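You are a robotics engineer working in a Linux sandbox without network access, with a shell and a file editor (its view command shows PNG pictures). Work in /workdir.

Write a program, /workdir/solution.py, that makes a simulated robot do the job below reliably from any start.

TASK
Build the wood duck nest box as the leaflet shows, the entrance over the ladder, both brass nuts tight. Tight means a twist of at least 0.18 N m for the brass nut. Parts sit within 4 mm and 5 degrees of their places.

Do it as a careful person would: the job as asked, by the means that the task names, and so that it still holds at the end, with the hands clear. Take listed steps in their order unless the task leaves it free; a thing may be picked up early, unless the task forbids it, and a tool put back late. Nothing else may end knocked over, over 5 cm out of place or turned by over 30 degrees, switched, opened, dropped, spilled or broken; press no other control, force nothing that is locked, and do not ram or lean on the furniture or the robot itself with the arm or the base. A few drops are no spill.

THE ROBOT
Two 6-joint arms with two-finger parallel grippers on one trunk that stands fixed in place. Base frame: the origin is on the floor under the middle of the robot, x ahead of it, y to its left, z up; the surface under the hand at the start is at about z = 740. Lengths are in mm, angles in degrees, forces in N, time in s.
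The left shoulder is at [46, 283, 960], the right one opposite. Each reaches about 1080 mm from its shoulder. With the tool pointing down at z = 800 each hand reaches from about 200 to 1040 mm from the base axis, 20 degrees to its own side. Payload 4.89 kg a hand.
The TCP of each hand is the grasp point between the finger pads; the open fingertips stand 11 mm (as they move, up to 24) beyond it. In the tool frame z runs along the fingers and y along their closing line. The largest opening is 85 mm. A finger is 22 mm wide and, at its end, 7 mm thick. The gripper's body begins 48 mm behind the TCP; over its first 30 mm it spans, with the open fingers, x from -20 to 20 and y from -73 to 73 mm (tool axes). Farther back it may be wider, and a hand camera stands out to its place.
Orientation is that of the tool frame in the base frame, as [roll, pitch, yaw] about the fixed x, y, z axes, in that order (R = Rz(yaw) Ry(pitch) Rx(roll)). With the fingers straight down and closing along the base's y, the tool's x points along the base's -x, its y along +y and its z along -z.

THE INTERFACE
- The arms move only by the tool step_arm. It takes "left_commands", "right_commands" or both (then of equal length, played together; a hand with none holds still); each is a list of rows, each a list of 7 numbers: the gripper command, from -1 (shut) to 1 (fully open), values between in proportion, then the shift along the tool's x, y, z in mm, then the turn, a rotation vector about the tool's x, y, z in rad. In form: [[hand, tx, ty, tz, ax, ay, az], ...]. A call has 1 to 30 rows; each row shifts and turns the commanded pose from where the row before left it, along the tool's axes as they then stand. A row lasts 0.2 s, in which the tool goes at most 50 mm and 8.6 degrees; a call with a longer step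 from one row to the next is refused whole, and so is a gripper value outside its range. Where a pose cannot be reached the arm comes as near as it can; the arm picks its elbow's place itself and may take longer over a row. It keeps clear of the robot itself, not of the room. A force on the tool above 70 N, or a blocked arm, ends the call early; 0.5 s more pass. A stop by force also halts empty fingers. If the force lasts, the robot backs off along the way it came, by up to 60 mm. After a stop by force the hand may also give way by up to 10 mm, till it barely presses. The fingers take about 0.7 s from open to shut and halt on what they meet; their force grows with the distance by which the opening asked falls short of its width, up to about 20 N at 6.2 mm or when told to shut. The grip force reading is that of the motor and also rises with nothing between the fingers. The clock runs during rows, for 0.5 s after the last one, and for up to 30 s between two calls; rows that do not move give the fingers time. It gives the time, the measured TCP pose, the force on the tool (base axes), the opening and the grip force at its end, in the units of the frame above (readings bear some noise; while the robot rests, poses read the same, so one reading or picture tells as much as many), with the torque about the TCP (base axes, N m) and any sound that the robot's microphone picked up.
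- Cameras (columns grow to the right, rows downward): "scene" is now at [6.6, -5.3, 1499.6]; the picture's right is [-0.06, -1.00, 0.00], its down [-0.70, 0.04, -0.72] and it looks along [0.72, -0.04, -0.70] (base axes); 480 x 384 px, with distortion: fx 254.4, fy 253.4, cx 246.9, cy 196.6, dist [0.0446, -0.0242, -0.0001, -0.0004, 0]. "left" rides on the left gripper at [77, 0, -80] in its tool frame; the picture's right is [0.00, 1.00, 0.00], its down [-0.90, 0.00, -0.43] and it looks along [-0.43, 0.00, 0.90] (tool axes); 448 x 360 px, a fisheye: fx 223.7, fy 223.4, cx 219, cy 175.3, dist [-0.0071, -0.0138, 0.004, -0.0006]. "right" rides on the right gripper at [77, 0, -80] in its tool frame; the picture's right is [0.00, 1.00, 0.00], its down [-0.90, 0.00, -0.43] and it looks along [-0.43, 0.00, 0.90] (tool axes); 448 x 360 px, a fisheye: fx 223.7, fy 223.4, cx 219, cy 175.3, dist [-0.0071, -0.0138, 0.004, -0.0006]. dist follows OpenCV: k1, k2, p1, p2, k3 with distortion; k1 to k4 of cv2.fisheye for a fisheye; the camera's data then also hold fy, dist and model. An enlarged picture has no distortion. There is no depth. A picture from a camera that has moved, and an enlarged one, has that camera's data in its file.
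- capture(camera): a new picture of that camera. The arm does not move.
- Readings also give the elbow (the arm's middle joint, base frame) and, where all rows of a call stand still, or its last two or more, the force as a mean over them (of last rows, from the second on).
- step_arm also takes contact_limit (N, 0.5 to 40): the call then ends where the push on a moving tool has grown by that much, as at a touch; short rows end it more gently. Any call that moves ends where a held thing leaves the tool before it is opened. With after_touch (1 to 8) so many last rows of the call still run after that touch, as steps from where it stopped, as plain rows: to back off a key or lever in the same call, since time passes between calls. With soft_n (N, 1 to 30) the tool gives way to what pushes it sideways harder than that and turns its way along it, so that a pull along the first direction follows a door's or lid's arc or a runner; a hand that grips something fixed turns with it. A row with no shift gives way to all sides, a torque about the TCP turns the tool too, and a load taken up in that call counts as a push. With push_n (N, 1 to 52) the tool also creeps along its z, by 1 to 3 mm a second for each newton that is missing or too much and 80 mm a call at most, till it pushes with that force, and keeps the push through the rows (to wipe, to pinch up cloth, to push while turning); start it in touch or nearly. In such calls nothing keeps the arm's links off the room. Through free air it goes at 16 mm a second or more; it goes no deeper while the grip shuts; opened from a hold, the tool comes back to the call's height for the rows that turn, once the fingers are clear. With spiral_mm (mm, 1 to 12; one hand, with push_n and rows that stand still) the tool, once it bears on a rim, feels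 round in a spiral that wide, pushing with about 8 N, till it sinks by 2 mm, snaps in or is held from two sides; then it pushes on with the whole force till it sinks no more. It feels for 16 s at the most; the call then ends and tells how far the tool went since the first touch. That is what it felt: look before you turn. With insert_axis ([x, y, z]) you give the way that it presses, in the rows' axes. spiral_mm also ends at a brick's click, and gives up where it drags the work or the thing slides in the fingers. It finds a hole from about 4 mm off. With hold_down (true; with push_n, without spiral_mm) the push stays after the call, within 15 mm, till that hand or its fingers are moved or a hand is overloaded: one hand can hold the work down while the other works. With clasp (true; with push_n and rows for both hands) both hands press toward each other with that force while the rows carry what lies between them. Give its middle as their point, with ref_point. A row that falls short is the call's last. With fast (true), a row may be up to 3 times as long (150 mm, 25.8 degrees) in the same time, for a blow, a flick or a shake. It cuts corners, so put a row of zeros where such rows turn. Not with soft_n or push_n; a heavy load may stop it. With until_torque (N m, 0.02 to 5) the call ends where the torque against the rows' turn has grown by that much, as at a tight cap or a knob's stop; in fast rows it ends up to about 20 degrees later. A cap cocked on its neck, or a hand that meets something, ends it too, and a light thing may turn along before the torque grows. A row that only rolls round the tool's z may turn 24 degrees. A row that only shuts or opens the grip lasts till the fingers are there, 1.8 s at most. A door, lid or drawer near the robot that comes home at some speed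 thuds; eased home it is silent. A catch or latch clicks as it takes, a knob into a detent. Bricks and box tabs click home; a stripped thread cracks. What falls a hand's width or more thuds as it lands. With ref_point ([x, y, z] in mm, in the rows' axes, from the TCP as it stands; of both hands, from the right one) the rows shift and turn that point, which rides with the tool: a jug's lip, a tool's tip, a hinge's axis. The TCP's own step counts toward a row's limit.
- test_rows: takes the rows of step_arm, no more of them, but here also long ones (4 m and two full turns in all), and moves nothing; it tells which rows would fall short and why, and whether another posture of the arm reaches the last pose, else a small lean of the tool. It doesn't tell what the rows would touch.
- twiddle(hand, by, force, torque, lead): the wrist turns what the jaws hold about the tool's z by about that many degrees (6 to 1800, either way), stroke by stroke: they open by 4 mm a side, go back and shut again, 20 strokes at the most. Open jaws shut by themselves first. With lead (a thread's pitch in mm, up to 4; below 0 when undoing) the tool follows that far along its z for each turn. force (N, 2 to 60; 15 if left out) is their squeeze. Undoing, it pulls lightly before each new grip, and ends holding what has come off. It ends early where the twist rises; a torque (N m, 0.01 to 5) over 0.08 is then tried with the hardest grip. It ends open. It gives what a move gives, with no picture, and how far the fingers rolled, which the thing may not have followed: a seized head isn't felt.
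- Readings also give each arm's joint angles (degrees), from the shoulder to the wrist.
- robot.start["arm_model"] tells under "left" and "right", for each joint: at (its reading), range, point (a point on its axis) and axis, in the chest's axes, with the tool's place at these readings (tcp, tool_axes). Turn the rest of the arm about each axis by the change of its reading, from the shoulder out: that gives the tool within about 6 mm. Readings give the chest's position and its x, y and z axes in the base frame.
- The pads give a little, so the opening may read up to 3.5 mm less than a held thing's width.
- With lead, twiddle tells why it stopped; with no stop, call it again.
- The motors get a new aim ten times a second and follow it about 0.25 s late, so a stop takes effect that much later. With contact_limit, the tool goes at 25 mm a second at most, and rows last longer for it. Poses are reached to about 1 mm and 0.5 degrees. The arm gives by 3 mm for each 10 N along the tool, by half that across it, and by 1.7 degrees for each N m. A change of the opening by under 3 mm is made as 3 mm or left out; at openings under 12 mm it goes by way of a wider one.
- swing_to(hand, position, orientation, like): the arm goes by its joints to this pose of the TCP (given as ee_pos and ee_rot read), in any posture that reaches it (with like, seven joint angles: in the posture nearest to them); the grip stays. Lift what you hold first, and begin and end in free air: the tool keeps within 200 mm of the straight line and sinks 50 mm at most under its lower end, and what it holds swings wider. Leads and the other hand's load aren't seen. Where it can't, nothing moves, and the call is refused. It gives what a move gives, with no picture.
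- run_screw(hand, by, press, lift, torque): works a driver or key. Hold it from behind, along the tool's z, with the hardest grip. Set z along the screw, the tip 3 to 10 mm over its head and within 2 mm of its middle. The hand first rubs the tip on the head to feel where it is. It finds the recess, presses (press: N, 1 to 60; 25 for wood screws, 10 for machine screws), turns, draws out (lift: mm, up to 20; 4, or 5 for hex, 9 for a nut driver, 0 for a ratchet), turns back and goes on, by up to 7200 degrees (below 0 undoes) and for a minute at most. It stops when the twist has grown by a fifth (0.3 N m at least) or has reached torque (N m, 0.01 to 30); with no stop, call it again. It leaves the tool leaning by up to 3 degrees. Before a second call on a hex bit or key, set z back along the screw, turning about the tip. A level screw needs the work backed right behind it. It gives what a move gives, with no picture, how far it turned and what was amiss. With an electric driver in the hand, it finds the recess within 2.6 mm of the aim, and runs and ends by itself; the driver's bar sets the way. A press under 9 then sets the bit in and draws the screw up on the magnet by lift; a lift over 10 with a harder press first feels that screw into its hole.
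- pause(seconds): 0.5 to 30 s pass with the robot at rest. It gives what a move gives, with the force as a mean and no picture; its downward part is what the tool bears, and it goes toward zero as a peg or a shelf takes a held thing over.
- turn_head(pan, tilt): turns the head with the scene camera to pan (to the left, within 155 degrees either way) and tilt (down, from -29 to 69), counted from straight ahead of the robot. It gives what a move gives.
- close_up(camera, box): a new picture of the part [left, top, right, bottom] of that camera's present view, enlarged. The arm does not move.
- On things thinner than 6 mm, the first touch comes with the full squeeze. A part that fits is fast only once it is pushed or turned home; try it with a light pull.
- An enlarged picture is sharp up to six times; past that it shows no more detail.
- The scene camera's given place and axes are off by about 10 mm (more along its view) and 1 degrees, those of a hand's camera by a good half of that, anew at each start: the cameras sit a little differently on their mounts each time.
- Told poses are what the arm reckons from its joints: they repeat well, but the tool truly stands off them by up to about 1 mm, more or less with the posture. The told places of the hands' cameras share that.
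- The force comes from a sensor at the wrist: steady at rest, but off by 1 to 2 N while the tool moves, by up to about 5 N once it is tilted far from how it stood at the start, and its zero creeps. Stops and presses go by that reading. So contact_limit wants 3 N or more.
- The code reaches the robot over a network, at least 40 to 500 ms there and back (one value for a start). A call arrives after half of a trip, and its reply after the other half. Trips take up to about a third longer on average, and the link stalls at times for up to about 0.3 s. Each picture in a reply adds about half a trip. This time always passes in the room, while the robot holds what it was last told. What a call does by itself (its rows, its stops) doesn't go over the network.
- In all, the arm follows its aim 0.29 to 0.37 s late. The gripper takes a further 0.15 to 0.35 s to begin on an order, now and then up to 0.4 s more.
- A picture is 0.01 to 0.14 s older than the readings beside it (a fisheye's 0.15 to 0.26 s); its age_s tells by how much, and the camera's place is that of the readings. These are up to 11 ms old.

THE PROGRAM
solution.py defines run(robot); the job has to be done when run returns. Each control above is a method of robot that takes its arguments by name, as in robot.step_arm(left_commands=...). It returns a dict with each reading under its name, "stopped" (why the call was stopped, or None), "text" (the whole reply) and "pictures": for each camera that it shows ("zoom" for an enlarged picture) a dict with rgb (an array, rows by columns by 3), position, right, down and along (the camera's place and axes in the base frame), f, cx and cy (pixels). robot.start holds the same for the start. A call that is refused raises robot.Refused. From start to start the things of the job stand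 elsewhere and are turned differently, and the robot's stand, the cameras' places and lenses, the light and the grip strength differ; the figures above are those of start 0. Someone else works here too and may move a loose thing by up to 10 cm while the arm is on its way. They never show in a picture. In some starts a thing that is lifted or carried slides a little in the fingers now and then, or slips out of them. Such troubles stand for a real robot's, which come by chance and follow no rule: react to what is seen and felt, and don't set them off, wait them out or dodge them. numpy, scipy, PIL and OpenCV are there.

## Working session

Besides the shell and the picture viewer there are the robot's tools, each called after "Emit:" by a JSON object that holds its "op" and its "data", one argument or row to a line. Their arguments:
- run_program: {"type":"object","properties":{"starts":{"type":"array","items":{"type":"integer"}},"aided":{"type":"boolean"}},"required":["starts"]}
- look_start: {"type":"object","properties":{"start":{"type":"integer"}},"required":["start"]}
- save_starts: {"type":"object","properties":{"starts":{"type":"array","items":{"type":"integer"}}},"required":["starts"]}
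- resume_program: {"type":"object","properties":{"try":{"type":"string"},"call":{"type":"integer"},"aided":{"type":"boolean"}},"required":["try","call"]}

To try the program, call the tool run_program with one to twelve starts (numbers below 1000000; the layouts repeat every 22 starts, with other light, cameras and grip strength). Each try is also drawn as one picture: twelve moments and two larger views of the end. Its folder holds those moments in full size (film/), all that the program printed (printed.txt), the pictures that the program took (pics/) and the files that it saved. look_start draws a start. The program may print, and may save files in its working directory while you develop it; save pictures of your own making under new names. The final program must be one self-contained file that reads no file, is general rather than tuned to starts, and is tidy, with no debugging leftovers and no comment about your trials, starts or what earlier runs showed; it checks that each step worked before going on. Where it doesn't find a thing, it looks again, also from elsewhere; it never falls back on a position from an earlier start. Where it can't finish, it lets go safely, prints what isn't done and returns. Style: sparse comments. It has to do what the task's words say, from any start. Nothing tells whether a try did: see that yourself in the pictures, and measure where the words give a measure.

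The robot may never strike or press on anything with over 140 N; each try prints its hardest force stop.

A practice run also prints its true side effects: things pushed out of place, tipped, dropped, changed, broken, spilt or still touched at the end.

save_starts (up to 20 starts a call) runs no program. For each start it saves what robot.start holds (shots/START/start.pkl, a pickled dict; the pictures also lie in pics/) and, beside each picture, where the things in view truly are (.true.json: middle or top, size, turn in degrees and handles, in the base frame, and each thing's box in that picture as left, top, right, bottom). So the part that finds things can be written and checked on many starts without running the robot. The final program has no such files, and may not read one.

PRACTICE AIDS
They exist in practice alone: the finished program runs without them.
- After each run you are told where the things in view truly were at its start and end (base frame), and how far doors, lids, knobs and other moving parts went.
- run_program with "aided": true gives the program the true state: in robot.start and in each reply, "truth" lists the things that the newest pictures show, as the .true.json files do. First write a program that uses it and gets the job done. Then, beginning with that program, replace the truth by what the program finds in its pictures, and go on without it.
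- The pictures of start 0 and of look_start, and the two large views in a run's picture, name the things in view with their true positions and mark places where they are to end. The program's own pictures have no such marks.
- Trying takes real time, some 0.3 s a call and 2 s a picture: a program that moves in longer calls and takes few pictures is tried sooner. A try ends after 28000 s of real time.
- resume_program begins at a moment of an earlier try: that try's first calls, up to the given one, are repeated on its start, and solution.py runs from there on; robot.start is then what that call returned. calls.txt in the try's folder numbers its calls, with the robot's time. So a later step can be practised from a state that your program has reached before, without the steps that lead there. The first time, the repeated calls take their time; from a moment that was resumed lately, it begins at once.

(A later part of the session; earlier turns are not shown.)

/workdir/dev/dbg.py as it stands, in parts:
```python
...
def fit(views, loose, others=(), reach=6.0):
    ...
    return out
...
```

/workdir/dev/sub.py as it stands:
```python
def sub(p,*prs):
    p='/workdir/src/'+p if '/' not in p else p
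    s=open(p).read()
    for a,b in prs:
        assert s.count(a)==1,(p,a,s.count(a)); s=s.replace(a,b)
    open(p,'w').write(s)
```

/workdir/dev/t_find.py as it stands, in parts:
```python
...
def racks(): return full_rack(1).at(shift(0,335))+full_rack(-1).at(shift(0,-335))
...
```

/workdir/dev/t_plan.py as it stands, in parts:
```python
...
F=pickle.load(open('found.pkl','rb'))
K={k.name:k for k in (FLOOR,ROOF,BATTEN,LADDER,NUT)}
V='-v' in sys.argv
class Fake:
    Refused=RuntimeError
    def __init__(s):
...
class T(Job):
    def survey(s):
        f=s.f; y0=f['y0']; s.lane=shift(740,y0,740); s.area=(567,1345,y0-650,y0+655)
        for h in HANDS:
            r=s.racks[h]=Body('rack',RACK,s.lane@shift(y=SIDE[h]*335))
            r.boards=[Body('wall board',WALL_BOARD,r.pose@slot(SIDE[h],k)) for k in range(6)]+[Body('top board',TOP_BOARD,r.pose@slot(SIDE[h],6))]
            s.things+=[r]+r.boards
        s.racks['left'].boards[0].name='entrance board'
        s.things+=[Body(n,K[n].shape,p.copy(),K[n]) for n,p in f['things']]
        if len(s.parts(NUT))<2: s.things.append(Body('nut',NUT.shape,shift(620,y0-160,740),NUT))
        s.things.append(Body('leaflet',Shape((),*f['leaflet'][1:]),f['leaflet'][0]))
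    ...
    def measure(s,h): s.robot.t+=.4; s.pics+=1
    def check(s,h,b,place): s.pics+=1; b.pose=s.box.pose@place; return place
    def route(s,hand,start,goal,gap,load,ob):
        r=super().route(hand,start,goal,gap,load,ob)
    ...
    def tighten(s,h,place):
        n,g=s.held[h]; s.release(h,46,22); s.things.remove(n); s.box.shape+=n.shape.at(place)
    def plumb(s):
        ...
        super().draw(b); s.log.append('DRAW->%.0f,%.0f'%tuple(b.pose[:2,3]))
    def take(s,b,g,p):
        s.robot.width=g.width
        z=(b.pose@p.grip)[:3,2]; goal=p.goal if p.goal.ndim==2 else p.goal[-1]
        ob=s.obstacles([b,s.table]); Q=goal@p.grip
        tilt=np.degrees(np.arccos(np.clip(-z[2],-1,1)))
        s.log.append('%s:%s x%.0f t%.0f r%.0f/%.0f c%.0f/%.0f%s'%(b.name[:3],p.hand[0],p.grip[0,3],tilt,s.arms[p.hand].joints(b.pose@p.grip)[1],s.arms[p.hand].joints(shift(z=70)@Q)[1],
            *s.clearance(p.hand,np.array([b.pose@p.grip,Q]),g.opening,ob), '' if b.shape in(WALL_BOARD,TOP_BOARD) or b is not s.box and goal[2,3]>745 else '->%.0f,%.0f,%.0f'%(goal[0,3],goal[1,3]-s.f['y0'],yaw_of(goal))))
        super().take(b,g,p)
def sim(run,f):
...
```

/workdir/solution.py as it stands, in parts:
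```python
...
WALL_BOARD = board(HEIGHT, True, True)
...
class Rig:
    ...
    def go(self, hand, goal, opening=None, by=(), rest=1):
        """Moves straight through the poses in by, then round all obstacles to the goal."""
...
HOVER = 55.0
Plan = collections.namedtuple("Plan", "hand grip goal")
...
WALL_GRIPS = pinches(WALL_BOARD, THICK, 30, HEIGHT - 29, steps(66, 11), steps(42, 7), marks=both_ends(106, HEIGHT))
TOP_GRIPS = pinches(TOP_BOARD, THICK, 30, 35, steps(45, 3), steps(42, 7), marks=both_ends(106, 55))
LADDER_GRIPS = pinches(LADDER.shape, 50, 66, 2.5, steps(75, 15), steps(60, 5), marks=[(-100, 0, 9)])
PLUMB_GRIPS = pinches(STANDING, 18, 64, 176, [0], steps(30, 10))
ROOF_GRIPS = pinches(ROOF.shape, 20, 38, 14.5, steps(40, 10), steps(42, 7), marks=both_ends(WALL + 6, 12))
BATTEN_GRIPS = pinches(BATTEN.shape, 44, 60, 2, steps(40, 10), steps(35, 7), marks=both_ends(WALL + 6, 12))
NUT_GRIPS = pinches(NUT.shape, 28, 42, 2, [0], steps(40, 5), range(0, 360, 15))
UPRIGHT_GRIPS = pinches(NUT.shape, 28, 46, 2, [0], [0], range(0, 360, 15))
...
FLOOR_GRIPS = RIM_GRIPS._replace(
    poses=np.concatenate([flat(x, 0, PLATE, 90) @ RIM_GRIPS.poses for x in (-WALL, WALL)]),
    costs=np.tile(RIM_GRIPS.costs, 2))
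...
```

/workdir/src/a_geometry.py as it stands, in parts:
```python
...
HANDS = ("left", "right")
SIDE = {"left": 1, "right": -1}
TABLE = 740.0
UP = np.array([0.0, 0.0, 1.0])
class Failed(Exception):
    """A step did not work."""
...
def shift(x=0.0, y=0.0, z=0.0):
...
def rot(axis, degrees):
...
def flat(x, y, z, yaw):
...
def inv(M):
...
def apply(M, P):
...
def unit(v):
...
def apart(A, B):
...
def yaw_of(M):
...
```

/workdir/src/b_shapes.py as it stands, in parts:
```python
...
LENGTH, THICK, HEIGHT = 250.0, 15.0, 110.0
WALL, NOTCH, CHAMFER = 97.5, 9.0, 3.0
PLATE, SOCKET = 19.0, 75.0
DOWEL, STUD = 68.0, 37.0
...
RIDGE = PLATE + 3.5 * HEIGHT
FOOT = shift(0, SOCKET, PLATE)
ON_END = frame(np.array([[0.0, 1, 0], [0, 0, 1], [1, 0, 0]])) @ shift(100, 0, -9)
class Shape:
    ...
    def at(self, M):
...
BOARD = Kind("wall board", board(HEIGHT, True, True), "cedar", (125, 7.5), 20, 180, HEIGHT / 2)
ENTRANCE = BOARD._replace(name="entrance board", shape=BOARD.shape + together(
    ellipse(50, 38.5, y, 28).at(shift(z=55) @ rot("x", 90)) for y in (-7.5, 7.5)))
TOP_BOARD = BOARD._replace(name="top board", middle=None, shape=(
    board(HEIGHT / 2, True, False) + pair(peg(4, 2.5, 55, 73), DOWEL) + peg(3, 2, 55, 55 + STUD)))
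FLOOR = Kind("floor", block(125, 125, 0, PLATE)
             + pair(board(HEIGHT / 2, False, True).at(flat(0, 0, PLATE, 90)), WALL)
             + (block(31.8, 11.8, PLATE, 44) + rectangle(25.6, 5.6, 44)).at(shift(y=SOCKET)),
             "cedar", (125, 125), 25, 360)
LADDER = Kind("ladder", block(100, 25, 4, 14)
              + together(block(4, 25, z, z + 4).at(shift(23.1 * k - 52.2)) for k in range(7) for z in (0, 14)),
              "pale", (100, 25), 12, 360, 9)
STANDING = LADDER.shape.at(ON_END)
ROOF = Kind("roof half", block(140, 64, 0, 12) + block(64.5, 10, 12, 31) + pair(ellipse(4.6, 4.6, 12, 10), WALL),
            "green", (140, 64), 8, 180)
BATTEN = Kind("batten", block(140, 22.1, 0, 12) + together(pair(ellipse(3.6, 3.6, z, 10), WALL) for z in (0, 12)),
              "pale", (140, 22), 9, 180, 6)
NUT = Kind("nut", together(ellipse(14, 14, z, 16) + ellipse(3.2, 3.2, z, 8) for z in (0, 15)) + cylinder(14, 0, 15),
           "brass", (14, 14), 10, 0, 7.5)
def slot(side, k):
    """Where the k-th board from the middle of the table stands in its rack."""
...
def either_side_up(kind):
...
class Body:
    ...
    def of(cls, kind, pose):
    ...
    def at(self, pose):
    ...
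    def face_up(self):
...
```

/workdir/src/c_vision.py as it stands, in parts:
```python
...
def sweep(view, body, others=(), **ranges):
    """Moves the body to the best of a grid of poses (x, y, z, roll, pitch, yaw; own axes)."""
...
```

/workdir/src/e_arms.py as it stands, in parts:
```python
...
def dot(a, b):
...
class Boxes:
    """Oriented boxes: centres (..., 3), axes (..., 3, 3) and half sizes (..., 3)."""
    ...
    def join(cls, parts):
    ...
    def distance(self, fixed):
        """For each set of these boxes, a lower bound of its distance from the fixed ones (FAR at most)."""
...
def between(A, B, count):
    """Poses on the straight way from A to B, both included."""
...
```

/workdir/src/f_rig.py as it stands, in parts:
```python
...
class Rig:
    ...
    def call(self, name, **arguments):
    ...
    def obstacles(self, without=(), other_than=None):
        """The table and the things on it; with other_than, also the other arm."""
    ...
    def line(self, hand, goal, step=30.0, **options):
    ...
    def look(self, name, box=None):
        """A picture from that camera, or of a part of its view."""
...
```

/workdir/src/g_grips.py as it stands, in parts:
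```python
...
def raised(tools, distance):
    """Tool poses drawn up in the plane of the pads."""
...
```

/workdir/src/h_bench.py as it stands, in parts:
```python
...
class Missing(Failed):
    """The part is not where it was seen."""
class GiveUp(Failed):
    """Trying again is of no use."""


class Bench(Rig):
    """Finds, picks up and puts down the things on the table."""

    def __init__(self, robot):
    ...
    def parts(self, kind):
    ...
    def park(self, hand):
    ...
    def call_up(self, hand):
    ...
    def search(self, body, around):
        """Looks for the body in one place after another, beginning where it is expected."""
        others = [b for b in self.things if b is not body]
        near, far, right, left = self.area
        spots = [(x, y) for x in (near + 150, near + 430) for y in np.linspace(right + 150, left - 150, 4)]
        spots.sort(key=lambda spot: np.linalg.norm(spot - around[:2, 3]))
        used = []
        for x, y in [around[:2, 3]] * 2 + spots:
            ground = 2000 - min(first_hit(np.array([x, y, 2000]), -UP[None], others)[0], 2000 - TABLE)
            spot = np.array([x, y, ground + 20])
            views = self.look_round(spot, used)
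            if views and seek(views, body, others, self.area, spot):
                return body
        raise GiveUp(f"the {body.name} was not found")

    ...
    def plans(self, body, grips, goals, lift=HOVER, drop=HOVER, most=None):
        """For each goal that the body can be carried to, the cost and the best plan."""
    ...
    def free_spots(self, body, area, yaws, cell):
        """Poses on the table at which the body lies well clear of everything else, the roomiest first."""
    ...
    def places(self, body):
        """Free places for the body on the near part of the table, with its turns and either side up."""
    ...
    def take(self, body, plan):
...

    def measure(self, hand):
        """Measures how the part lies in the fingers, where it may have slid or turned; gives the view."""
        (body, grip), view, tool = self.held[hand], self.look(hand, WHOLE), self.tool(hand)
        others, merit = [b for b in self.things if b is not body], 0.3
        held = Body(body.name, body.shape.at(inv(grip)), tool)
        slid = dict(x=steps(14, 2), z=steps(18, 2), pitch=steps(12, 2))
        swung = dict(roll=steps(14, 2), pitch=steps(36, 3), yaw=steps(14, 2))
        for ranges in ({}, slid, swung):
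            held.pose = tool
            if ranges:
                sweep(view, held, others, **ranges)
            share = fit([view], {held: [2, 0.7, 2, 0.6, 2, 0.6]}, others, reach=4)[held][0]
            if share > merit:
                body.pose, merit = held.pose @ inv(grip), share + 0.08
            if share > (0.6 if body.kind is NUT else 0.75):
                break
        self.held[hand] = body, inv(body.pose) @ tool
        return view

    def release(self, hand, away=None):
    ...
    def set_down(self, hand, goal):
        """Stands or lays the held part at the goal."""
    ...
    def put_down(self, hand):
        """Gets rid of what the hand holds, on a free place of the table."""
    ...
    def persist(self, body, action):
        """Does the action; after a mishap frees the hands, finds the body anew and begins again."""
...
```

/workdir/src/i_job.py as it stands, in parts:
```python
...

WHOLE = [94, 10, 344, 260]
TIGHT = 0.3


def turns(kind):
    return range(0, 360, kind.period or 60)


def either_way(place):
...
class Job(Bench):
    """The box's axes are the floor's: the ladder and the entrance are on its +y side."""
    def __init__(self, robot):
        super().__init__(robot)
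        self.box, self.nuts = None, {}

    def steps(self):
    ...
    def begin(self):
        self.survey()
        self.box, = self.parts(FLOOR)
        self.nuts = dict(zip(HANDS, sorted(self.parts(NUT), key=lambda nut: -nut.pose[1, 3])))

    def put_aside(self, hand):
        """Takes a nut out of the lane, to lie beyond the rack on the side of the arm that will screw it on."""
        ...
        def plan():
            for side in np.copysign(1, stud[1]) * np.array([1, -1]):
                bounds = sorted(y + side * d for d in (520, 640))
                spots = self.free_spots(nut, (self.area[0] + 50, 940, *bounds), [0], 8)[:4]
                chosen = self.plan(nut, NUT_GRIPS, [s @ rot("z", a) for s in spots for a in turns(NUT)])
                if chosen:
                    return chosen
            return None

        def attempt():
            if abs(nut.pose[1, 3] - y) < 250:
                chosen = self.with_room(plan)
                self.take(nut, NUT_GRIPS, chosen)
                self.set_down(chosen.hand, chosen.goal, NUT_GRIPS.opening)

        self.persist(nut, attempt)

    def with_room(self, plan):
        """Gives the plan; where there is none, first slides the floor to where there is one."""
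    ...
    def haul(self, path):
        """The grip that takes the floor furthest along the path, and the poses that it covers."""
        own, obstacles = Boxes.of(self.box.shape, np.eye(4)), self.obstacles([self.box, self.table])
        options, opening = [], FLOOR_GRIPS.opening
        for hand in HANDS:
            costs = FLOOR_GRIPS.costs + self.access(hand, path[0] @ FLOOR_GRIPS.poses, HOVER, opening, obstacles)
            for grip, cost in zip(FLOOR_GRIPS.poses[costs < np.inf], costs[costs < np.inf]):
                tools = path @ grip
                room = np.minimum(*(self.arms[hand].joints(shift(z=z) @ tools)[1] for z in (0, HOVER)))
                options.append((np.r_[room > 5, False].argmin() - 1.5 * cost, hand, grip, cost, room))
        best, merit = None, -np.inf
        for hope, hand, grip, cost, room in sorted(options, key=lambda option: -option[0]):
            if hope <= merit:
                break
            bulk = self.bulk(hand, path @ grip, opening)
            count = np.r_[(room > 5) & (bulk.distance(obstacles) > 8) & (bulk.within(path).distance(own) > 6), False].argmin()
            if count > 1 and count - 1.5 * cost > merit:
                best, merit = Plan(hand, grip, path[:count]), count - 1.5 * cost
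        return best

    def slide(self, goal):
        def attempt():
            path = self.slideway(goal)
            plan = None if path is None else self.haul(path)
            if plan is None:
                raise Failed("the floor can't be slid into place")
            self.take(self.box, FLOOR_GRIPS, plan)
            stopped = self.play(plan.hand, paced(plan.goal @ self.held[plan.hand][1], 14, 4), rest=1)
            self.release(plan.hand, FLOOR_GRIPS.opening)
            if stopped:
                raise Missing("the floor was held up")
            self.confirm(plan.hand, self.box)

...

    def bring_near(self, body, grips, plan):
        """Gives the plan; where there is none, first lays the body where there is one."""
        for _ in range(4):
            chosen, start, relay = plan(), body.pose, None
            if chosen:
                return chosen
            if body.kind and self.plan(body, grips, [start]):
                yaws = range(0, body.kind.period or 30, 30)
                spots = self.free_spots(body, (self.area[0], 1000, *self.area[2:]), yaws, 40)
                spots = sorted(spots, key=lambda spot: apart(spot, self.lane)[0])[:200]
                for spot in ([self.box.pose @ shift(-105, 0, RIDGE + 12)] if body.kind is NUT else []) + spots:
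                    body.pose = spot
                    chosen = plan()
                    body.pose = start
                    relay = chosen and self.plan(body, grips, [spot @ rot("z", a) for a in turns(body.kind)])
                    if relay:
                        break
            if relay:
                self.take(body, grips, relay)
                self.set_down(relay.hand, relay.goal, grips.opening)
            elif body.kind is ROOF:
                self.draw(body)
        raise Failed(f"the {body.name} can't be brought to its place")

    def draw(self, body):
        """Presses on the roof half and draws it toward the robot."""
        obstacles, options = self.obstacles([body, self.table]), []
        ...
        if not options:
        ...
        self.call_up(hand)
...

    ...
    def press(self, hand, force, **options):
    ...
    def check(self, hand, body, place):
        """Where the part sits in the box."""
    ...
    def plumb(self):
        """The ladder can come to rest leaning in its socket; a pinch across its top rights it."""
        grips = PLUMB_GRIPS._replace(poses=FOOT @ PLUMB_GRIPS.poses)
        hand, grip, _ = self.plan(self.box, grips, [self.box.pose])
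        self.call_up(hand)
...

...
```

```bash
cd /workdir/dev; cat > x.py <<'E'
from sub import sub
s=open('../src/i_job.py').read()
i=s.index('    def measure(')
s=s[:i]+'''    def sight(self, view):
        """Where the box shows in the view; its known place follows while it is bare, or if it has been moved."""
        others = [b for b in self.things if b is not self.box]
        for extent in (0, 104):
            shown = self.box.at(self.box.pose)
            if extent:
                sweep(view, shown, others, x=steps(extent, 4), y=steps(extent, 4), yaw=steps(4, 2))
            share, count = fit([view], {shown: [2, 2, 0, 0, 0, 0.7]}, others, reach=4)[shown]
            moved = np.dot(apart(shown.pose, self.box.pose), (1, 2)) > 4.5
            if share > 0.6 and count > 150 and moved or share > 0.5 and self.box.shape is FLOOR.shape:
                self.box.pose = shown.pose
            if share > 0.45 or count < 150:
                return shown.pose if apart(shown.pose, self.box.pose)[0] < 3 else self.box.pose
        return self.box.pose

    def seat(self, hand, goal, entry, spiral):
        """Lowers the held part from the height where it enters; tells whether it went home."""
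        body, grip = self.held[hand]
        self.line(hand, shift(z=entry + 6) @ goal @ grip, 10, rest=1)
        self.line(hand, shift(z=-5) @ goal @ grip, 10, contact_limit=6)
        home = goal[2, 3] + min(6, entry / 2)
        if body.pose[2, 3] > home:
            self.press(hand, 8, spiral_mm=spiral)
        return body.pose[2, 3] < home

    def fit_in(self, hand, place, entry, lift, aside):
        """Carries the held part beside its place, measures both and lowers it home."""
        body = self.held[hand][0]
        for trust, spiral in ((1 if body.kind is NUT else 0.5, 4), (1, 6), (0, 8), (0.5, 10)):
            known, over = self.box.pose, shift(*aside) @ self.box.pose @ place
            self.go(hand, over @ self.held[hand][1], by=[raised(self.tool(hand), lift)])
            shown = self.sight(self.measure(hand))
            goal = between(self.box.pose, shown, [trust])[0] @ place
            if apart(known, self.box.pose)[0] < 12 and self.seat(hand, goal, entry, spiral):
                return
            lift = max(over[2, 3] - body.pose[2, 3], 0)
        raise Failed(f"the {body.name} does not go home")

    def offset(self, body, places):
        """The place that the body sits in and how it lies off it (box axes), or None."""
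        pose = inv(self.box.pose) @ body.pose
        place = min(places, key=lambda p: apart(p, pose)[1])
        middle = apply(place, body.shape.edges.reshape(-1, 3).mean(0))
        off = pose @ inv(place)
        moved = apply(off, middle) - middle
        if np.linalg.norm(moved) > (9 if body.kind is LADDER else 3.5) or apart(place, pose)[1] > 5:
            return None
        return place, shift(*middle) @ flat(*moved[:2], 0, yaw_of(off)) @ shift(*-middle)

    def install(self, body, grips, places, entry, lift=HOVER, aside=(0, 0)):
        """Makes the body part of the box, in one of the places (box axes); gives how it lies off that."""
        def plan():
            return self.plan(body, grips, [self.box.pose @ p for p in places], lift, max(entry + 15, HOVER))

        def attempt():
            if self.offset(body, places):
                return
            chosen = self.with_room(plan) if body.kind is LADDER and body.level else self.bring_near(body, plan)
            hand, place = chosen.hand, inv(self.box.pose) @ chosen.goal
            self.take(body, chosen)
            self.fit_in(hand, place, entry, lift, (*aside, entry + 15))
            self.release(hand)
            spread = [1.5, 1.5, 0.7, 0.5, 0.3, 0.5]
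            share = fit([self.look(hand, WHOLE)], {body: spread}, self.things, reach=4)[body][0]
            if share < 0.55 or not self.offset(body, places):
                raise Missing(f"the {body.name} is not seen in its place")

        self.persist(body, attempt)
        place, off = self.offset(body, places)
        self.things.remove(body)
        self.box.shape += body.shape.at(place if body.kind is LADDER else off @ place)
        return off

    def ladder(self):
        for hand in sorted(HANDS, key=lambda h: abs(self.nuts[h].pose[1, 3] - self.lane[1, 3])):
            self.put_aside(hand)
        self.install(self.parts(LADDER)[0], LADDER_GRIPS, [place @ ON_END for place in either_way(FOOT)], 25)

    def plumb(self):
        """The ladder can come to rest leaning in its socket; a pinch across its top rights it."""
        plan = self.plan(self.box, PLUMB_GRIPS, [self.box.pose])
        if plan is None:
            raise Failed("the ladder's top is out of reach")
        hand, self.ajar[plan.hand] = plan.hand, PLUMB_GRIPS.opening
        self.call_up(hand)
        self.go(hand, shift(z=HOVER) @ self.box.pose @ plan.grip, PLUMB_GRIPS.opening)
        for _ in range(4):
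            view, floor = self.look(hand, WHOLE), Body.of(FLOOR, self.box.pose)
            ladder = Body("ladder", STANDING, floor.pose @ FOOT)
            sweep(view, ladder, [floor], roll=steps(5, 0.5))
            found = fit([view], {ladder: [1, 1, 0, 2, 0.3, 0.5], floor: [2, 2, 0, 0, 0, 1]}, reach=3)
            if found[floor][0] > 0.6:
                self.box.pose = between(self.box.pose, floor.pose, [0.5])[0]
            middle = apply(inv(floor.pose @ FOOT) @ ladder.pose, 100 * UP)
            if found[ladder][0] > 0.5 and abs(middle[1]) < 2.2:
                return
            if not self.line(hand, floor.pose @ plan.grip, 10, rest=1, contact_limit=4):
                self.grip(hand, 0)
            self.release(hand)
        raise Failed("the ladder does not stand upright")

    def next_board(self, hand, kind):
        return next(b for b in self.racks[hand].boards if b in self.things and b.kind is kind)

    def wall(self, hand, layer):
        board = self.next_board(hand, ENTRANCE if (hand, layer) == ("left", 2) else BOARD)
        place = shift(0, SIDE[hand] * WALL, PLATE + layer * HEIGHT)
        self.install(board, WALL_GRIPS, either_way(place), 55, HEIGHT + 15, (0, 18 * SIDE[hand]))

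    def side_wall(self, hand, layer):
        place = flat(WALL if hand == self.nearer else -WALL, 0, PLATE + (layer + 0.5) * HEIGHT, 90)
        self.install(self.next_board(hand, BOARD), WALL_GRIPS, either_way(place), 55, HEIGHT + 15, (-18, 0))

    def top_board(self, hand):
        board, place = self.next_board(hand, TOP_BOARD), shift(0, SIDE[hand] * WALL, PLATE + 3 * HEIGHT)
        off = self.install(board, TOP_GRIPS, either_way(place), 55, 70, (0, 18 * SIDE[hand]))
        self.studs[hand] = (off @ place)[:2, 3]

    def onto_pegs(self, body, grips, place, entry, aside=(0, 0)):
        """Installs a part where the top boards truly stand, and learns from it where their studs are."""
        front, back = self.studs["left"], self.studs["right"]
        crown = flat(*(front + back) / 2, 0, math.degrees(math.atan2(back[0] - front[0], front[1] - back[1])))
        off = self.install(body, grips, either_way(crown @ place), entry, HOVER, aside)
        for hand in HANDS:
            self.studs[hand] = (self.studs[hand] + (off @ crown @ shift(y=SIDE[hand] * WALL))[:2, 3]) / 2

    def roof(self, side):
        half = max(self.parts(ROOF), key=lambda roof: SIDE[self.nearer] * roof.pose[1, 3])
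        self.onto_pegs(half, ROOF_GRIPS, flat(side * DOWEL, 0, RIDGE, 90), 18, (10 * side, 0))

    def batten(self):
        self.onto_pegs(self.parts(BATTEN)[0], BATTEN_GRIPS, flat(0, 0, RIDGE + 12, 90), 25)

    def nut(self, side):
        nut, thread = self.nuts[side], shift(*self.studs[side], RIDGE + 24 + LEAD_IN)
        if nut not in self.things:
            self.things.append(self.search(nut, nut.pose))

        def plan():
            return self.plan(nut, UPRIGHT_GRIPS, [self.box.pose @ thread @ rot("z", a) for a in range(0, 360, 60)], drop=16)

        def attempt():
            chosen = self.bring_near(nut, plan)
            hand, place, tool = chosen.hand, inv(self.box.pose) @ chosen.goal, chosen.goal @ chosen.grip
            inward = unit((self.arms[hand].base - tool[:3, 3]) * (1, 1, 0))
            self.take(nut, chosen)
            self.fit_in(hand, place, 8, HOVER, 8 * inward - 26 * tool[:3, 0] + 20 * UP)
            return hand

        self.tighten(self.persist(nut, attempt), shift(z=-LEAD_IN) @ thread)

    def tighten(self, hand, place):
        (nut, grip), self.held[hand] = self.held[hand], None
        upright = self.tool(hand)
        for _ in range(3):
            stops = (self.call("twiddle", hand=hand, by=1800, lead=1, torque=TIGHT) for _ in range(5))
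            tight = "twist" in next(filter(None, stops), "")
            self.release(hand, shift(z=22) @ self.tool(hand))
            view, nut.pose = self.look(hand, WHOLE), self.box.pose @ place
            sweep(view, nut, self.things, z=steps(12, 1))
            share = fit([view], {nut: [0.7, 0.7, 4, 1, 1, 0]}, self.things, reach=3)[nut][0]
            height = nut.pose[2, 3] - TABLE - place[2, 3]
            if tight and share > 0.45 and height < 3:
                self.things.remove(nut)
                self.box.shape += nut.shape.at(place)
                return
            upright[2, 3] = TABLE + place[2, 3] + max(height, 0) + abs(grip[2, 3])
            self.line(hand, upright, 10, contact_limit=4)
            self.call("twiddle", hand=hand, by=-450, lead=-1)
        raise Failed("the nut does not come tight")

    def clear_hands(self):
        for hand in HANDS:
            with contextlib.suppress(Failed):
                if self.held[hand]:
                    self.put_down(hand)
            with contextlib.suppress(Failed):
                if self.held[hand]:
                    self.line(hand, shift(z=TABLE - self.tool(hand)[2, 3]) @ self.tool(hand), 10, contact_limit=4)
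                    self.release(hand)
            with contextlib.suppress(Failed):
                self.park(hand)


def run(robot):
    job = Job(robot)
    to_do = list(job.steps())
    try:
        while to_do:
            to_do[0][1]()
            to_do.pop(0)
    except Failed as why:
        print(f"Stopped: {why}. Not done: {', '.join(name for name, _ in to_do)}.")
    else:
        print("The nest box is built and both nuts are tight.")
    job.clear_hands()
'''
i,j=s.index('    def bring_near('),s.index('    def draw(')
s=s[:i]+'''    def bring_near(self, body, plan):
        """Gives the plan; where there is none, first lays or stands the body where there is one."""
        for _ in range(4):
            chosen = plan()
            if chosen:
                return chosen
            relay = self.relay(body, plan)
            if relay:
                self.take(body, relay)
                self.set_down(relay.hand, relay.goal)
            elif body.kind is ROOF and body.level:
                self.draw(body)
            else:
                break
        raise Failed(f"the {body.name} can't be brought to its place")

    def relay(self, body, plan):
        """A way to put the body down at a place from which the plan works, or None."""
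        start, goals, tried = body.pose, self.places(body), []
        if body.kind is NUT:
            goals += [self.box.pose @ flat(-105, 0, RIDGE + 12, yaw) for yaw in range(0, 360, 60)]
        options = [option for grips in HOLDS[body.name] for option in self.plans(body, grips, goals, most=24)]
        for _, relay in sorted(options, key=lambda option: option[0] + apart(option[1].goal, self.lane)[0] / 150):
            body.pose = relay.goal
            body.face_up()
            spot = (*body.pose[:2, 3].round(), round(yaw_of(body.pose)) % (body.kind.period or 1))
            works = spot not in tried and len(set(tried)) < 80 and plan()
            body.pose = start
            if works:
                return relay
            tried.append(spot)
        return None

'''+s[j:]
open('../src/i_job.py','w').write(s)
sub('i_job.py',('''WHOLE = [94, 10, 344, 260]
TIGHT = 0.3


def turns(kind):
    return range(0, 360, kind.period or 60)
''','''TIGHT = 0.3  # N m
LEAD_IN = 5.0  # height over the batten at which a nut meets the thread
'''),
('self.box, self.nuts = None, {}','self.box, self.nearer, self.nuts, self.studs = None, None, {}, {}'),
('''        self.box, = self.parts(FLOOR)
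''','''        self.box, = self.parts(FLOOR)
        self.nearer = HANDS[int(self.lane[1, 3] < 0)]
'''),
('''                spots = self.free_spots(nut, (self.area[0] + 50, 940, *bounds), [0], 8)[:4]
                chosen = self.plan(nut, NUT_GRIPS, [s @ rot("z", a) for s in spots for a in turns(NUT)])
''','''                spots = self.free_spots(nut, (self.area[0] + 50, 900, *bounds), [0], 8)[:4]
                goals = [s @ rot("z", a) @ flip for s in spots for a in (0, 90, 180, 270) for flip in either_side_up(NUT)]
                chosen = goals and self.plan(nut, NUT_GRIPS, goals)
'''),
('''                self.take(nut, NUT_GRIPS, chosen)
                self.set_down(chosen.hand, chosen.goal, NUT_GRIPS.opening)

        self.persist(nut, attempt)
''','''                self.take(nut, chosen)
                self.set_down(chosen.hand, chosen.goal)

        try:
            self.persist(nut, attempt)
        except Unseen as why:
            print(f"{why}: it may show once the racks are empty")
            self.things.remove(nut)
'''),
('Plan(hand, grip, path[:count])','Plan(hand, FLOOR_GRIPS, grip, path[:count])'),
('self.take(self.box, FLOOR_GRIPS, plan)','self.take(self.box, plan)'),
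('''            self.release(plan.hand, FLOOR_GRIPS.opening)
''','''            self.put_down(plan.hand)
'''))
sub('h_bench.py',('''    """Trying again is of no use."""
''','''    """Trying again is of no use."""


class Unseen(GiveUp):
    """The part shows nowhere."""
'''),('raise GiveUp(f"the {body.name} was not found")','raise Unseen(f"the {body.name} was not found")'))
# dev
s=open('t_plan.py').read()
s=s.replace("""r.boards=[Body('wall board',WALL_BOARD,r.pose@slot(SIDE[h],k)) for k in range(6)]+[Body('top board',TOP_BOARD,r.pose@slot(SIDE[h],6))]""","r.boards=[Body.of(kd,r.pose@slot(SIDE[h],k)) for k,kd in enumerate([ENTRANCE if h=='left' else BOARD]+[BOARD]*5+[TOP_BOARD])]").replace("        s.racks['left'].boards[0].name='entrance board'\n","")
s=s.replace("    def check(s,h,b,place): s.pics+=1; b.pose=s.box.pose@place; return place\n","    def sight(s,v): return s.box.pose\n    def look(s,*a): return None\n    def seat(s,h,goal,entry,spiral):\n        s.line(h,shift(z=entry+6)@goal@s.held[h][1],10); s.line(h,goal@s.held[h][1],10); return True\n")
s=s.replace("s.release(h,46,22)","s.release(h,shift(z=22)@s.tool(h))").replace("""        grips = PLUMB_GRIPS._replace(poses=FOOT @ PLUMB_GRIPS.poses)
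        hand, grip, _ =""","""        grips = PLUMB_GRIPS
        hand, _, grip, _ =""").replace("def take(s,b,g,p):\n","def take(s,b,p):\n        g=p.grips\n").replace("super().take(b,g,p)","super().take(b,p)").replace("b.shape in(WALL_BOARD,TOP_BOARD) or b is not s.box and goal[2,3]>745","goal[2,3]>752 and goal[2,2]>-.5")
s=s.replace("V='-v' in sys.argv","V='-v' in sys.argv\ndef fit(views,loose,*a,**k): return {b:(1,500) for b in loose}\n_print=print")
open('t_plan.py','w').write(s)
E
python x.py; timeout 570 python t_plan.py 0 1 2 4 5 7 -v 2>&1 | cut -c1-1500
```

```text
Traceback (most recent call last):
  File "/workdir/dev/t_plan.py", line 84, in <module>
    if not sel or run.split('start')[1] in sel: sim(run,f)
                                                ~~~^^^^^^^
  File "/workdir/dev/t_plan.py", line 74, in sim
    t1=time.time(); step()
                    ~~~~^^
  File "/workdir/src/i_job.py", line 305, in ladder
    self.install(self.parts(LADDER)[0], LADDER_GRIPS, [place @ ON_END for place in either_way(FOOT)], 25)
    ~~~~~~~~~~~~^^^^^^^^^^^^^^^^^^^^^^^^^^^^^^^^^^^^^^^^^^^^^^^^^^^^^^^^^^^^^^^^^^^^^^^^^^^^^^^^^^^^^^^^^
  File "/workdir/src/i_job.py", line 296, in install
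    self.persist(body, attempt)
    ~~~~~~~~~~~~^^^^^^^^^^^^^^^
  File "/workdir/src/h_bench.py", line 264, in persist
    return action()
  File "/workdir/src/i_job.py", line 292, in attempt
    share = fit([self.look(hand, WHOLE)], {body: spread}, self.things, reach=4)[body][0]
            ~~~^^^^^^^^^^^^^^^^^^^^^^^^^^^^^^^^^^^^^^^^^^^^^^^^^^^^^^^^^^^^^^^^
  File "/workdir/src/c_vision.py", line 170, in fit
    points = [(v, b, *edge_points(v, b, everything)) for v in views for b in bodies]
                      ~~~~~~~~~~~^^^^^^^^^^^^^^^^^^
  File "/workdir/src/c_vision.py", line 117, in edge_points
    uv = view.project(apply(body.pose, P))
         ^^^^^^^^^^^^
AttributeError: 'NoneType' object has no attribute 'project'
```

```bash
cd /workdir/dev; sed -i 's/^_print=print/import lib; lib.fit=fit/' t_plan.py; (timeout 560 python t_plan.py 0 1 2 4 5 7 9 > /tmp/p1.txt 2>&1 & timeout 560 python t_plan.py 10 12 13 14 15 16 17 18 > /tmp/p2.txt 2>&1; wait); cat /tmp/p1.txt /tmp/p2.txt | cut -c1-700
```

```text
006_start0 y0 0 OK sim 576 s, 228 calls, 48 pics, cpu 7, low 8.0 []
    nut:l x2 t10 r58/55 c11/20->657,552,90 | nut:r x0 t20 r51/48 c5/40->657,-584,180 | lad:l x8 t30 r44/43 c14/37 | way29 c15 | flo:l x98 t15 r63/56 c40/40->682,0,0 | plumb left [[-1.0, 0.0, 0.0], [0.0, 0.0, -1.0]] | roo:l x19 t28 r27/9 c40/15 | DRAW->958,-252 | roo:r x-4 t14 r31/43 c40/16 | bat:r x14 t14 r50/23 c40/5 | nut:r x0 t0 r61/11 c40/9 | nut:l x0 t0 r59/11 c40/9
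006_start2 y0 100 OK sim 545 s, 217 calls, 46 pics, cpu 5, low 9.0 []
    nut:r x-0 t25 r50/49 c13/40->633,-608,0 | lad:l x10 t40 r38/51 c14/40 | way30 c14 | flo:l x98 t0 r59/58 c40/40->682,-36,0 | plumb left [[-1.0, 0.0, 0.0], [0.0, 0.0, -1.0]] | roo:l x9 t28 r23/22 c40/15 | DRAW->985,-154 | roo:r x-21 t35 r22/37 c40/15 | bat:r x-16 t21 r55/19 c13/5 | nut:r x0 t0 r54/-12 c40/9 | nut:l x0 t0 r52/30 c29/9
006_start4 y0 150 OK sim 563 s, 221 calls, 46 pics, cpu 6, low 4.6 []
    nut:l x-0 t20 r50/44 c7/15->897,536,0 | nut:l x-2 t25 r49/49 c16/40->641,552,0 | lad:l x8 t30 r42/52 c15/40 | way26 c10 | flo:l x98 t0 r63/63 c36/40->682,-36,0 | plumb left [[-1.0, 0.0, 0.0], [0.0, 0.0, -1.0]] | roo:l x-7 t21 r30/18 c24/16 | roo:r x41 t35 r13/38 c40/15 | bat:r x-18 t28 r50/20 c23/4 | nut:l x0 t0 r66/-19 c40/9 | nut:l x0 t0 r37/36 c40/9
007_start1 y0 0 OK sim 557 s, 221 calls, 46 pics, cpu 6, low 7.0 []
    nut:l x-0 t5 r45/57 c15/36->633,552,0 | nut:r x0 t0 r32/57 c10/29->617,-608,0 | lad:r x9 t35 r36/48 c31/31 | way33 c18 | flo:r x-98 t15 r43/52 c40/40->682,0,0 | plumb left [[-1.0, 0.0, 0.0], [0.0, 0.0, -1.0]] | roo:l x19 t28 r24/9 c40/15 | roo:r x-19 t28 r33/43 c40/15 | bat:r x-14 t14 r61/23 c17/5 | nut:r x0 t0 r55/11 c40/9 | nut:l x0 t0 r55/11 c40/9
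007_start5 y0 50 OK sim 588 s, 229 calls, 48 pics, cpu 6, low 12.6 []
    nut:l x-0 t20 r51/47 c19/40->657,552,180 | nut:r x0 t20 r52/52 c14/34->817,-608,180 | lad:r x10 t40 r30/21 c34/26 | way43 c10 | flo:l x98 t15 r39/55 c40/40->682,-20,0 | plumb left [[-1.0, 0.0, 0.0], [0.0, 0.0, -1.0]] | roo:l x19 t28 r25/17 c40/15 | DRAW->944,-296 | roo:r x2 t7 r34/30 c40/16 | bat:r x6 t21 r61/28 c18/5 | nut:r x0 t0 r61/1 c40/9 | nut:l x0 t0 r61/21 c40/9
007_start7 y0 0 OK sim 560 s, 221 calls, 46 pics, cpu 6, low 8.5 []
    nut:r x-2 t20 r56/52 c24/26->617,-616,0 | nut:l x-5 t25 r47/47 c21/31->881,544,-90 | lad:r x9 t35 r35/41 c18/22 | way32 c7 | flo:l x-98 t15 r49/52 c40/40->682,0,-0 | plumb left [[-1.0, 0.0, 0.0], [0.0, 0.0, -1.0]] | roo:l x11 t35 r35/25 c40/15 | roo:r x-19 t28 r31/43 c40/15 | bat:r x-24 t14 r64/27 c27/5 | nut:r x0 t0 r55/11 c40/9 | nut:l x0 t0 r53/11 c40/9
007_start9 y0 50 OK sim 562 s, 222 calls, 46 pics, cpu 6, low 8.9 []
    nut:l x-0 t20 r51/47 c18/40->657,552,180 | nut:r x0 t20 r52/48 c12/36->617,-616,180 | lad:l x10 t40 r41/39 c20/40 | way32 c14 | flo:l x98 t15 r58/55 c40/40->682,-20,0 | plumb left [[-1.0, 0.0, 0.0], [0.0, 0.0, -1.0]] | roo:l x9 t28 r22/15 c40/15 | roo:r x-31 t35 r12/36 c40/15 | bat:r x-14 t14 r62/12 c16/5 | nut:r x0 t0 r53/1 c40/9 | nut:l x0 t0 r61/21 c40/9
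007_start10 y0 0 OK sim 584 s, 232 calls, 50 pics, cpu 6, low 9.8 []
    nut:l x-0 t20 r51/45 c23/40->881,544,180 | nut:r x-4 t25 r45/47 c11/40->657,-584,90 | lad:l x-5 t40 r41/46 c7/39 | way29 c15 | flo:l x98 t15 r62/56 c40/40->682,0,0 | plumb left [[-1.0, 0.0, 0.0], [0.0, 0.0, -1.0]] | DRAW->912,328 | roo:l x19 t28 r43/9 c40/15 | DRAW->960,-292 | roo:r x2 t7 r16/36 c40/16 | bat:r x14 t14 r48/23 c40/5 | nut:r x0 t0 r61/11 c40/9 | nut:l x0 t0 r53/11 c40/9
007_start12 y0 100 OK sim 558 s, 220 calls, 46 pics, cpu 8, low 12.0 []
    nut:r x0 t10 r59/61 c17/40->657,-584,180 | nut:l x-0 t15 r55/46 c20/40->657,552,180 | lad:l x10 t40 r36/63 c15/40 | way27 c14 | flo:l x-98 t15 r54/56 c40/40->682,-36,0 | plumb left [[-1.0, 0.0, 0.0], [0.0, 0.0, -1.0]] | roo:l x1 t28 r23/20 c40/15 | roo:r x-19 t28 r26/44 c40/15 | bat:r x16 t21 r59/19 c33/5 | nut:r x0 t0 r57/-12 c40/9 | nut:l x0 t0 r65/30 c40/9
007_start13 y0 50 OK sim 572 s, 226 calls, 48 pics, cpu 7, low 6.0 []
    nut:l x-0 t15 r56/49 c23/40->657,552,180 | nut:r x0 t15 r56/54 c16/40->649,-592,180 | lad:l x25 t40 r33/68 c9/40 | way29 c18 | flo:l x98 t15 r51/55 c40/40->682,-20,0 | plumb left [[-1.0, 0.0, 0.0], [0.0, 0.0, -1.0]] | DRAW->919,484 | roo:l x9 t28 r42/15 c40/15 | roo:r x-19 t28 r31/43 c40/15 | bat:r x-14 t14 r47/12 c26/5 | nut:r x0 t0 r57/1 c40/9 | nut:l x0 t0 r61/21 c40/9
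007_start14 y0 0 OK sim 579 s, 229 calls, 48 pics, cpu 7, low 15.9 []
    nut:l x-2 t5 r57/50 c26/35->881,544,-90 | nut:r x0 t20 r51/44 c28/36->617,-608,180 | way8 c27 | way8 c27 | flo:r x-98 t30 r42/40 c40/20->940,-30,-0 | lad:l x10 t40 r34/20 c36/40 | way29 c37 | flo:r x-98 t15 r48/56 c40/40->682,0,-0 | plumb left [[-1.0, 0.0, 0.0], [0.0, 0.0, -1.0]] | roo:l x9 t28 r21/7 c40/15 | roo:r x27 t21 r30/50 c40/16 | bat:r x14 t14 r63/23 c17/5 | nut:r x0 t0 r55/11 c40/9 | nut:l x0 t0 r53/11 c40/9
007_start15 y0 0 OK sim 570 s, 223 calls, 46 pics, cpu 6, low 3.6 []
    nut:l x0 t5 r55/57 c13/36->633,552,180 | nut:r x0 t20 r51/53 c12/29->833,-608,180 | lad:l x9 t35 r40/21 c31/30 | way42 c14 | flo:r x98 t15 r35/56 c40/40->682,0,0 | plumb left [[-1.0, 0.0, 0.0], [0.0, 0.0, -1.0]] | roo:l x11 t35 r34/25 c40/15 | roo:r x-17 t21 r34/50 c40/16 | bat:r x-14 t14 r63/23 c18/5 | nut:r x0 t0 r57/11 c40/9 | nut:l x0 t0 r55/11 c40/9
007_start16 y0 150 OK sim 549 s, 219 calls, 46 pics, cpu 7, low 11.4 []
    nut:l x-2 t5 r65/37 c24/34->881,536,-90 | nut:l x-0 t5 r66/60 c22/36->633,552,0 | lad:l x9 t35 r36/52 c40/40 | way33 c13 | flo:l x98 t15 r39/55 c40/40->682,-36,0 | plumb left [[-1.0, 0.0, 0.0], [0.0, 0.0, -1.0]] | roo:l x-3 t21 r19/16 c40/16 | roo:r x-19 t28 r23/44 c40/15 | bat:r x18 t28 r59/20 c10/4 | nut:l x0 t0 r64/-19 c40/9 | nut:l x0 t0 r43/36 c40/9
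007_start17 y0 50 OK sim 571 s, 225 calls, 48 pics, cpu 6, low 4.1 []
    nut:l x-0 t15 r56/43 c28/40->881,544,180 | nut:r x0 t5 r56/51 c11/40->617,-608,90 | lad:r x-5 t40 r32/22 c13/39 | way21 c28 | flo:l x-98 t0 r62/60 c40/40->682,-20,0 | plumb left [[-1.0, 0.0, 0.0], [0.0, 0.0, -1.0]] | roo:l x9 t28 r21/15 c40/15 | DRAW->1003,-271 | roo:r x17 t21 r38/48 c40/16 | bat:r x-14 t14 r61/12 c27/5 | nut:r x0 t0 r52/1 c40/9 | nut:l x0 t0 r51/21 c40/9
007_start18 y0 -50 OK sim 587 s, 229 calls, 48 pics, cpu 6, low 15.7 []
    nut:l x2 t15 r50/36 c14/39->881,544,0 | nut:r x2 t25 r49/49 c14/40->617,-608,180 | lad:l x10 t40 r40/26 c29/40 | way43 c13 | flo:r x98 t15 r55/55 c40/40->682,0,0 | plumb left [[-1.0, 0.0, 0.0], [0.0, 0.0, -1.0]] | DRAW->971,-384 | roo:r x-9 t28 r30/19 c40/15 | roo:l x4 t14 r32/35 c40/16 | bat:r x-2 t7 r63/21 c10/5 | nut:r x0 t0 r58/27 c40/9 | nut:l x0 t0 r54/-7 c40/9
```

```bash
cd /workdir/dev; cat > t_fall.py <<'E'
from t_plan import *
import copy
rng=np.random.default_rng(int(sys.argv[1]))
def fallen(J,b):
    ob=J.obstacles([b,J.table]); c=np.array([0,0,55 if b.kind is not TOP_BOARD else 27])
    for _ in range(200):
        mode=rng.choice(['flat','flat','lean'])
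        p=b.pose[:3,3]+(rng.normal(-10,35),rng.normal(0,70)-np.sign(b.pose[1,3]-J.lane[1,3])*30,0)
        if rng.random()<.25: p=p+(rng.uniform(100,200),0,0)
        R=rot('z',rng.normal(0,15))@rot('x',rng.choice([-1,1])*(90 if mode=='flat' else rng.uniform(30,80)))
        P=np.array([shift(p[0],p[1],z)@R@shift(*-c) for z in np.arange(1100,740,-1.)])
        bx=Boxes.of(b.shape,P); d=np.minimum(bx.distance(ob),(bx.centre-bx.extent())[...,2].min(1)-TABLE+.5)
        k=np.argmax(d<.5)-1 if (d<.5).any() else -1
        M=P[k]; z=apply(M,c)[2]
        if z>830 or apply(M,c)[0]<600: continue
        if mode=='lean':
            # must touch something high as well
            if Boxes.of(b.shape,(shift(y=np.sign(M[1,2])*12)@M)[None]).distance(ob)[0]>0 or z<790: continue
        return mode,M
for run,f in list(F.items())[int(sys.argv[1])::2][:int(sys.argv[2])]:
    R=Fake(); J=T(R); R.job=J; J.f=f; J.log=[]; J.pics=0
    inst=J.install
    def install(body,*a,**k):
        if 'board' in body.name and rng.random()<.45:
            keep=body.pose; mode,body.pose=fallen(J,body); body.face_up(); J.log=[]; t=time.time()
            d='%s %s %s y%.0f'%(body.name,mode,(apply(body.pose,(0,0,55))-J.lane[:3,3]).round(),yaw_of(body.pose))
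            try: r=inst(body,*a,**k); print(run,len(J.things),d,'OK %.0fs'%(time.time()-t),J.log,flush=True); return r
            except Failed as e:
                print(run,len(J.things),d,'FAIL %.0fs'%(time.time()-t),e,J.log,flush=True); body.pose=keep; J.held=dict.fromkeys(HANDS)
        return inst(body,*a,**k)
    J.install=install
    J.persist=lambda b,a:a()
    for name,step in J.steps():
        if 'roof' in name: break
        step()
E
(timeout 560 python t_fall.py 0 4 > /tmp/p1.txt 2>&1 & timeout 560 python t_fall.py 1 4 > /tmp/p2.txt 2>&1; wait); cat /tmp/p1.txt /tmp/p2.txt | cut -c1-260
```

```text
006_start0 21 wall board lean [ 127. -188.   87.] y3 OK 0s ['wal:r x24 t46 r16/68 c12/40']
006_start0 18 wall board flat [ -10. -215.   38.] y6 FAIL 0s the wall board can't be brought to its place []
006_start0 14 entrance board lean [ 60. 186.  59.] y-6 OK 3s ['ent:l x116 t58 r15/16 c13/33->767,150,180', 'ent:l x-68 t7 r44/14 c7/27']
006_start0 11 wall board flat [150. 511.  89.] y-6 OK 2s ['wal:l x-116 t45 r37/66 c40/39->847,110,-90', 'wal:l x-44 t35 r35/32 c23/40']
006_start0 9 top board flat [ -14. -504.   38.] y-21 OK 2s ['top:r x0 t45 r27/65 c19/23->847,-210,90', 'top:r x-8 t7 r58/49 c16/36']
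006_start4 21 wall board flat [ -30. -209.   82.] y3 FAIL 0s the wall board can't be brought to its place []
006_start4 19 wall board flat [ 11. 291.  38.] y8 FAIL 0s the wall board can't be brought to its place []
006_start4 16 wall board flat [ -11. -230.   38.] y12 OK 1s ['wal:r x116 t25 r45/18 c19/40->927,-610,180', 'wal:r x13 t7 r53/57 c40/40']
006_start4 14 entrance board flat [-39. 337.  38.] y-7 OK 1s ['ent:l x-116 t25 r42/15 c40/27->727,150,0', 'ent:l x-9 t7 r70/55 c18/40']
  NOROUTE right [[ 700. -134.  857.]
 [ 583.  304.  880.]] [[0.14, 0.4, -0.91], [0.91, -0.0, -0.42]] (array([[  5.26,  32.74,  99.01, 143.03,  67.54, 117.57],
       [ 57.4 ,  65.99,  59.21, 174.33, 139.78,  33.46]]), array([47.54, 20.22])) [34.45 15.98] wall board {'wall board': array([-15.,  40.]), 'floor': array([34., 16.])}
006_start4 14 wall board flat [  86. -276.   38.] y-20 FAIL 4s no clear way for the right arm ['wal:r x-116 t25 r48/20 c5/16->607,270,90']
007_start5 19 wall board lean [-45. 284.  82.] y2 OK 1s ['wal:l x-116 t3 r47/45 c12/35->927,-50,-120', 'wal:r x9 t28 r39/43 c40/40']
007_start5 18 wall board lean [-23. 308.  59.] y-4 OK 1s ['wal:l x116 t2 r65/27 c9/40->847,550,180', 'wal:l x57 t7 r67/68 c34/17']
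007_start5 16 wall board flat [ 129. -220.   40.] y-9 OK 1s ['wal:r x-116 t25 r45/24 c16/36->927,-410,120', 'wal:r x-9 t7 r41/58 c18/40']
007_start5 15 wall board flat [-31. 301.  38.] y11 OK 1s ['wal:l x-116 t35 r36/13 c6/36->847,150,180', 'wal:l x-44 t0 r41/30 c11/35']
007_start5 12 wall board flat [  12. -395.   38.] y-4 OK 2s ['wal:r x116 t25 r45/62 c32/18->847,-130,-90', 'wal:r x37 t14 r54/57 c14/40']
007_start5 11 wall board flat [-10. 344.  38.] y11 OK 2s ['wal:l x-116 t25 r46/60 c26/30->847,110,-90', 'wal:l x-31 t28 r42/23 c28/40']
007_start5 9 top board flat [ 157. -439.   38.] y17 OK 2s ['top:r x-0 t35 r36/63 c40/27->847,-250,-90', 'top:r x8 t7 r58/45 c16/36']
007_start9 19 wall board lean [-71. 272.  66.] y-2 OK 2s ['wal:r x-116 t23 r39/62 c11/23->887,-50,90', 'wal:r x-20 t28 r37/43 c18/40']
007_start9 19 wall board flat [-23. 305.  38.] y2 FAIL 0s the wall board can't be brought to its place []
007_start9 15 wall board flat [-55. 316.  38.] y-0 OK 1s ['wal:l x116 t25 r45/7 c4/36->847,150,0', 'wal:l x44 t0 r41/30 c11/34']
007_start9 13 wall board flat [ -78. -320.   38.] y19 OK 2s ['wal:r x-116 t45 r25/25 c34/40->967,-210,0', 'wal:r x-18 t21 r47/62 c31/40']
007_start9 9 top board flat [  29. -418.   38.] y10 OK 1s ['top:r x0 t35 r40/63 c4/36->887,-250,90', 'top:r x-8 t7 r48/45 c40/36']
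006_start2 20 wall board lean [ -34. -222.   68.] y-1 OK 2s ['wal:r x-116 t11 r55/47 c6/20->927,-10,120', 'wal:l x7 t21 r43/52 c35/40']
006_start2 18 wall board lean [  9. 277.  65.] y-3 OK 2s ['wal:l x-116 t5 r56/16 c13/8->967,110,0', 'wal:l x-57 t7 r46/68 c16/17']
006_start2 14 entrance board flat [ 41. 169.  38.] y8 OK 2s ['ent:l x116 t35 r35/19 c18/40->727,150,180', 'ent:l x13 t7 r68/68 c19/40']
006_start2 13 wall board flat [  -8. -287.   38.] y-12 OK 5s ['wal:r x-116 t25 r45/22 c11/11->607,270,90', 'wal:l x-13 t7 r52/43 c40/40']
006_start2 11 wall board flat [ 61. 318.  38.] y-10 OK 2s ['wal:l x116 t25 r29/12 c11/40->727,150,180', 'wal:l x9 t28 r54/26 c18/40']
006_start2 10 top board flat [ 52. 397.  38.] y8 OK 2s ['top:l x-0 t35 r38/18 c4/36->727,150,180', 'top:l x8 t7 r67/55 c16/36']
007_start1 22 wall board flat [149. 116.  83.] y-8 OK 1s ['wal:r x-116 t55 r20/60 c3/39->847,30,90', 'wal:r x-64 t28 r42/53 c31/17']
007_start1 21 wall board flat [ -83. -166.   82.] y2 OK 1s ['wal:r x-116 t55 r27/63 c11/40->927,-90,-60', 'wal:l x-31 t28 r31/54 c16/40']
007_start1 20 wall board lean [ -11. -198.   78.] y-17 OK 0s ['wal:r x-77 t51 r35/35 c4/30']
007_start1 15 wall board flat [-39. 290.  38.] y3 OK 2s ['wal:l x-116 t25 r43/6 c8/36->847,150,180', 'wal:l x-44 t0 r35/19 c8/34']
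  NOROUTE right [[ 636. -286.  850.]
 [ 830. -206.  880.]] [[0.16, 0.39, -0.91], [0.91, -0.0, -0.42]] (array([[-10.21,  22.46, 116.04, 144.12,  65.6 , 103.4 ],
       [  8.15,  51.  ,  97.81, 213.59,  97.38,   3.46]]), array([45.6 , 59.41])) [33.42 14.2 ] wall board {'wall board': array([33., 14.]), 'floor': array([40., 19.])}
007_start1 14 wall board flat [  22. -284.   38.] y-22 FAIL 2s no clear way for the right arm ['wal:r x-116 t25 r46/63 c15/14->847,-90,90']
007_start1 12 wall board flat [ 163. -342.   39.] y-23 OK 2s ['wal:r x116 t45 r25/25 c24/38->967,-170,180', 'wal:r x15 t14 r38/57 c14/40']
007_start1 10 top board flat [ 40. 363.  38.] y-27 OK 5s ['top:l x0 t35 r38/64 c4/23->847,230,90', 'top:l x8 t7 r59/49 c16/36']
Traceback (most recent call last):
  File "/workdir/dev/t_fall.py", line 35, in <module>
    step()
    ~~~~^^
  File "/workdir/src/i_job.py", line 336, in wall
    self.install(board, WALL_GRIPS, either_way(place), 55, HEIGHT + 15, (0, 18 * SIDE[hand]))
    ~~~~~~~~~~~~^^^^^^^^^^^^^^^^^^^^^^^^^^^^^^^^^^^^^^^^^^^^^^^^^^^^^^^^^^^^^^^^^^^^^^^^^^^^^
  File "/workdir/dev/t_fall.py", line 25, in install
    keep=body.pose; mode,body.pose=fallen(J,body); body.face_up(); J.log=[]; t=time.time()
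                    ^^^^^^^^^^^^^^
TypeError: cannot unpack non-iterable NoneType object
```

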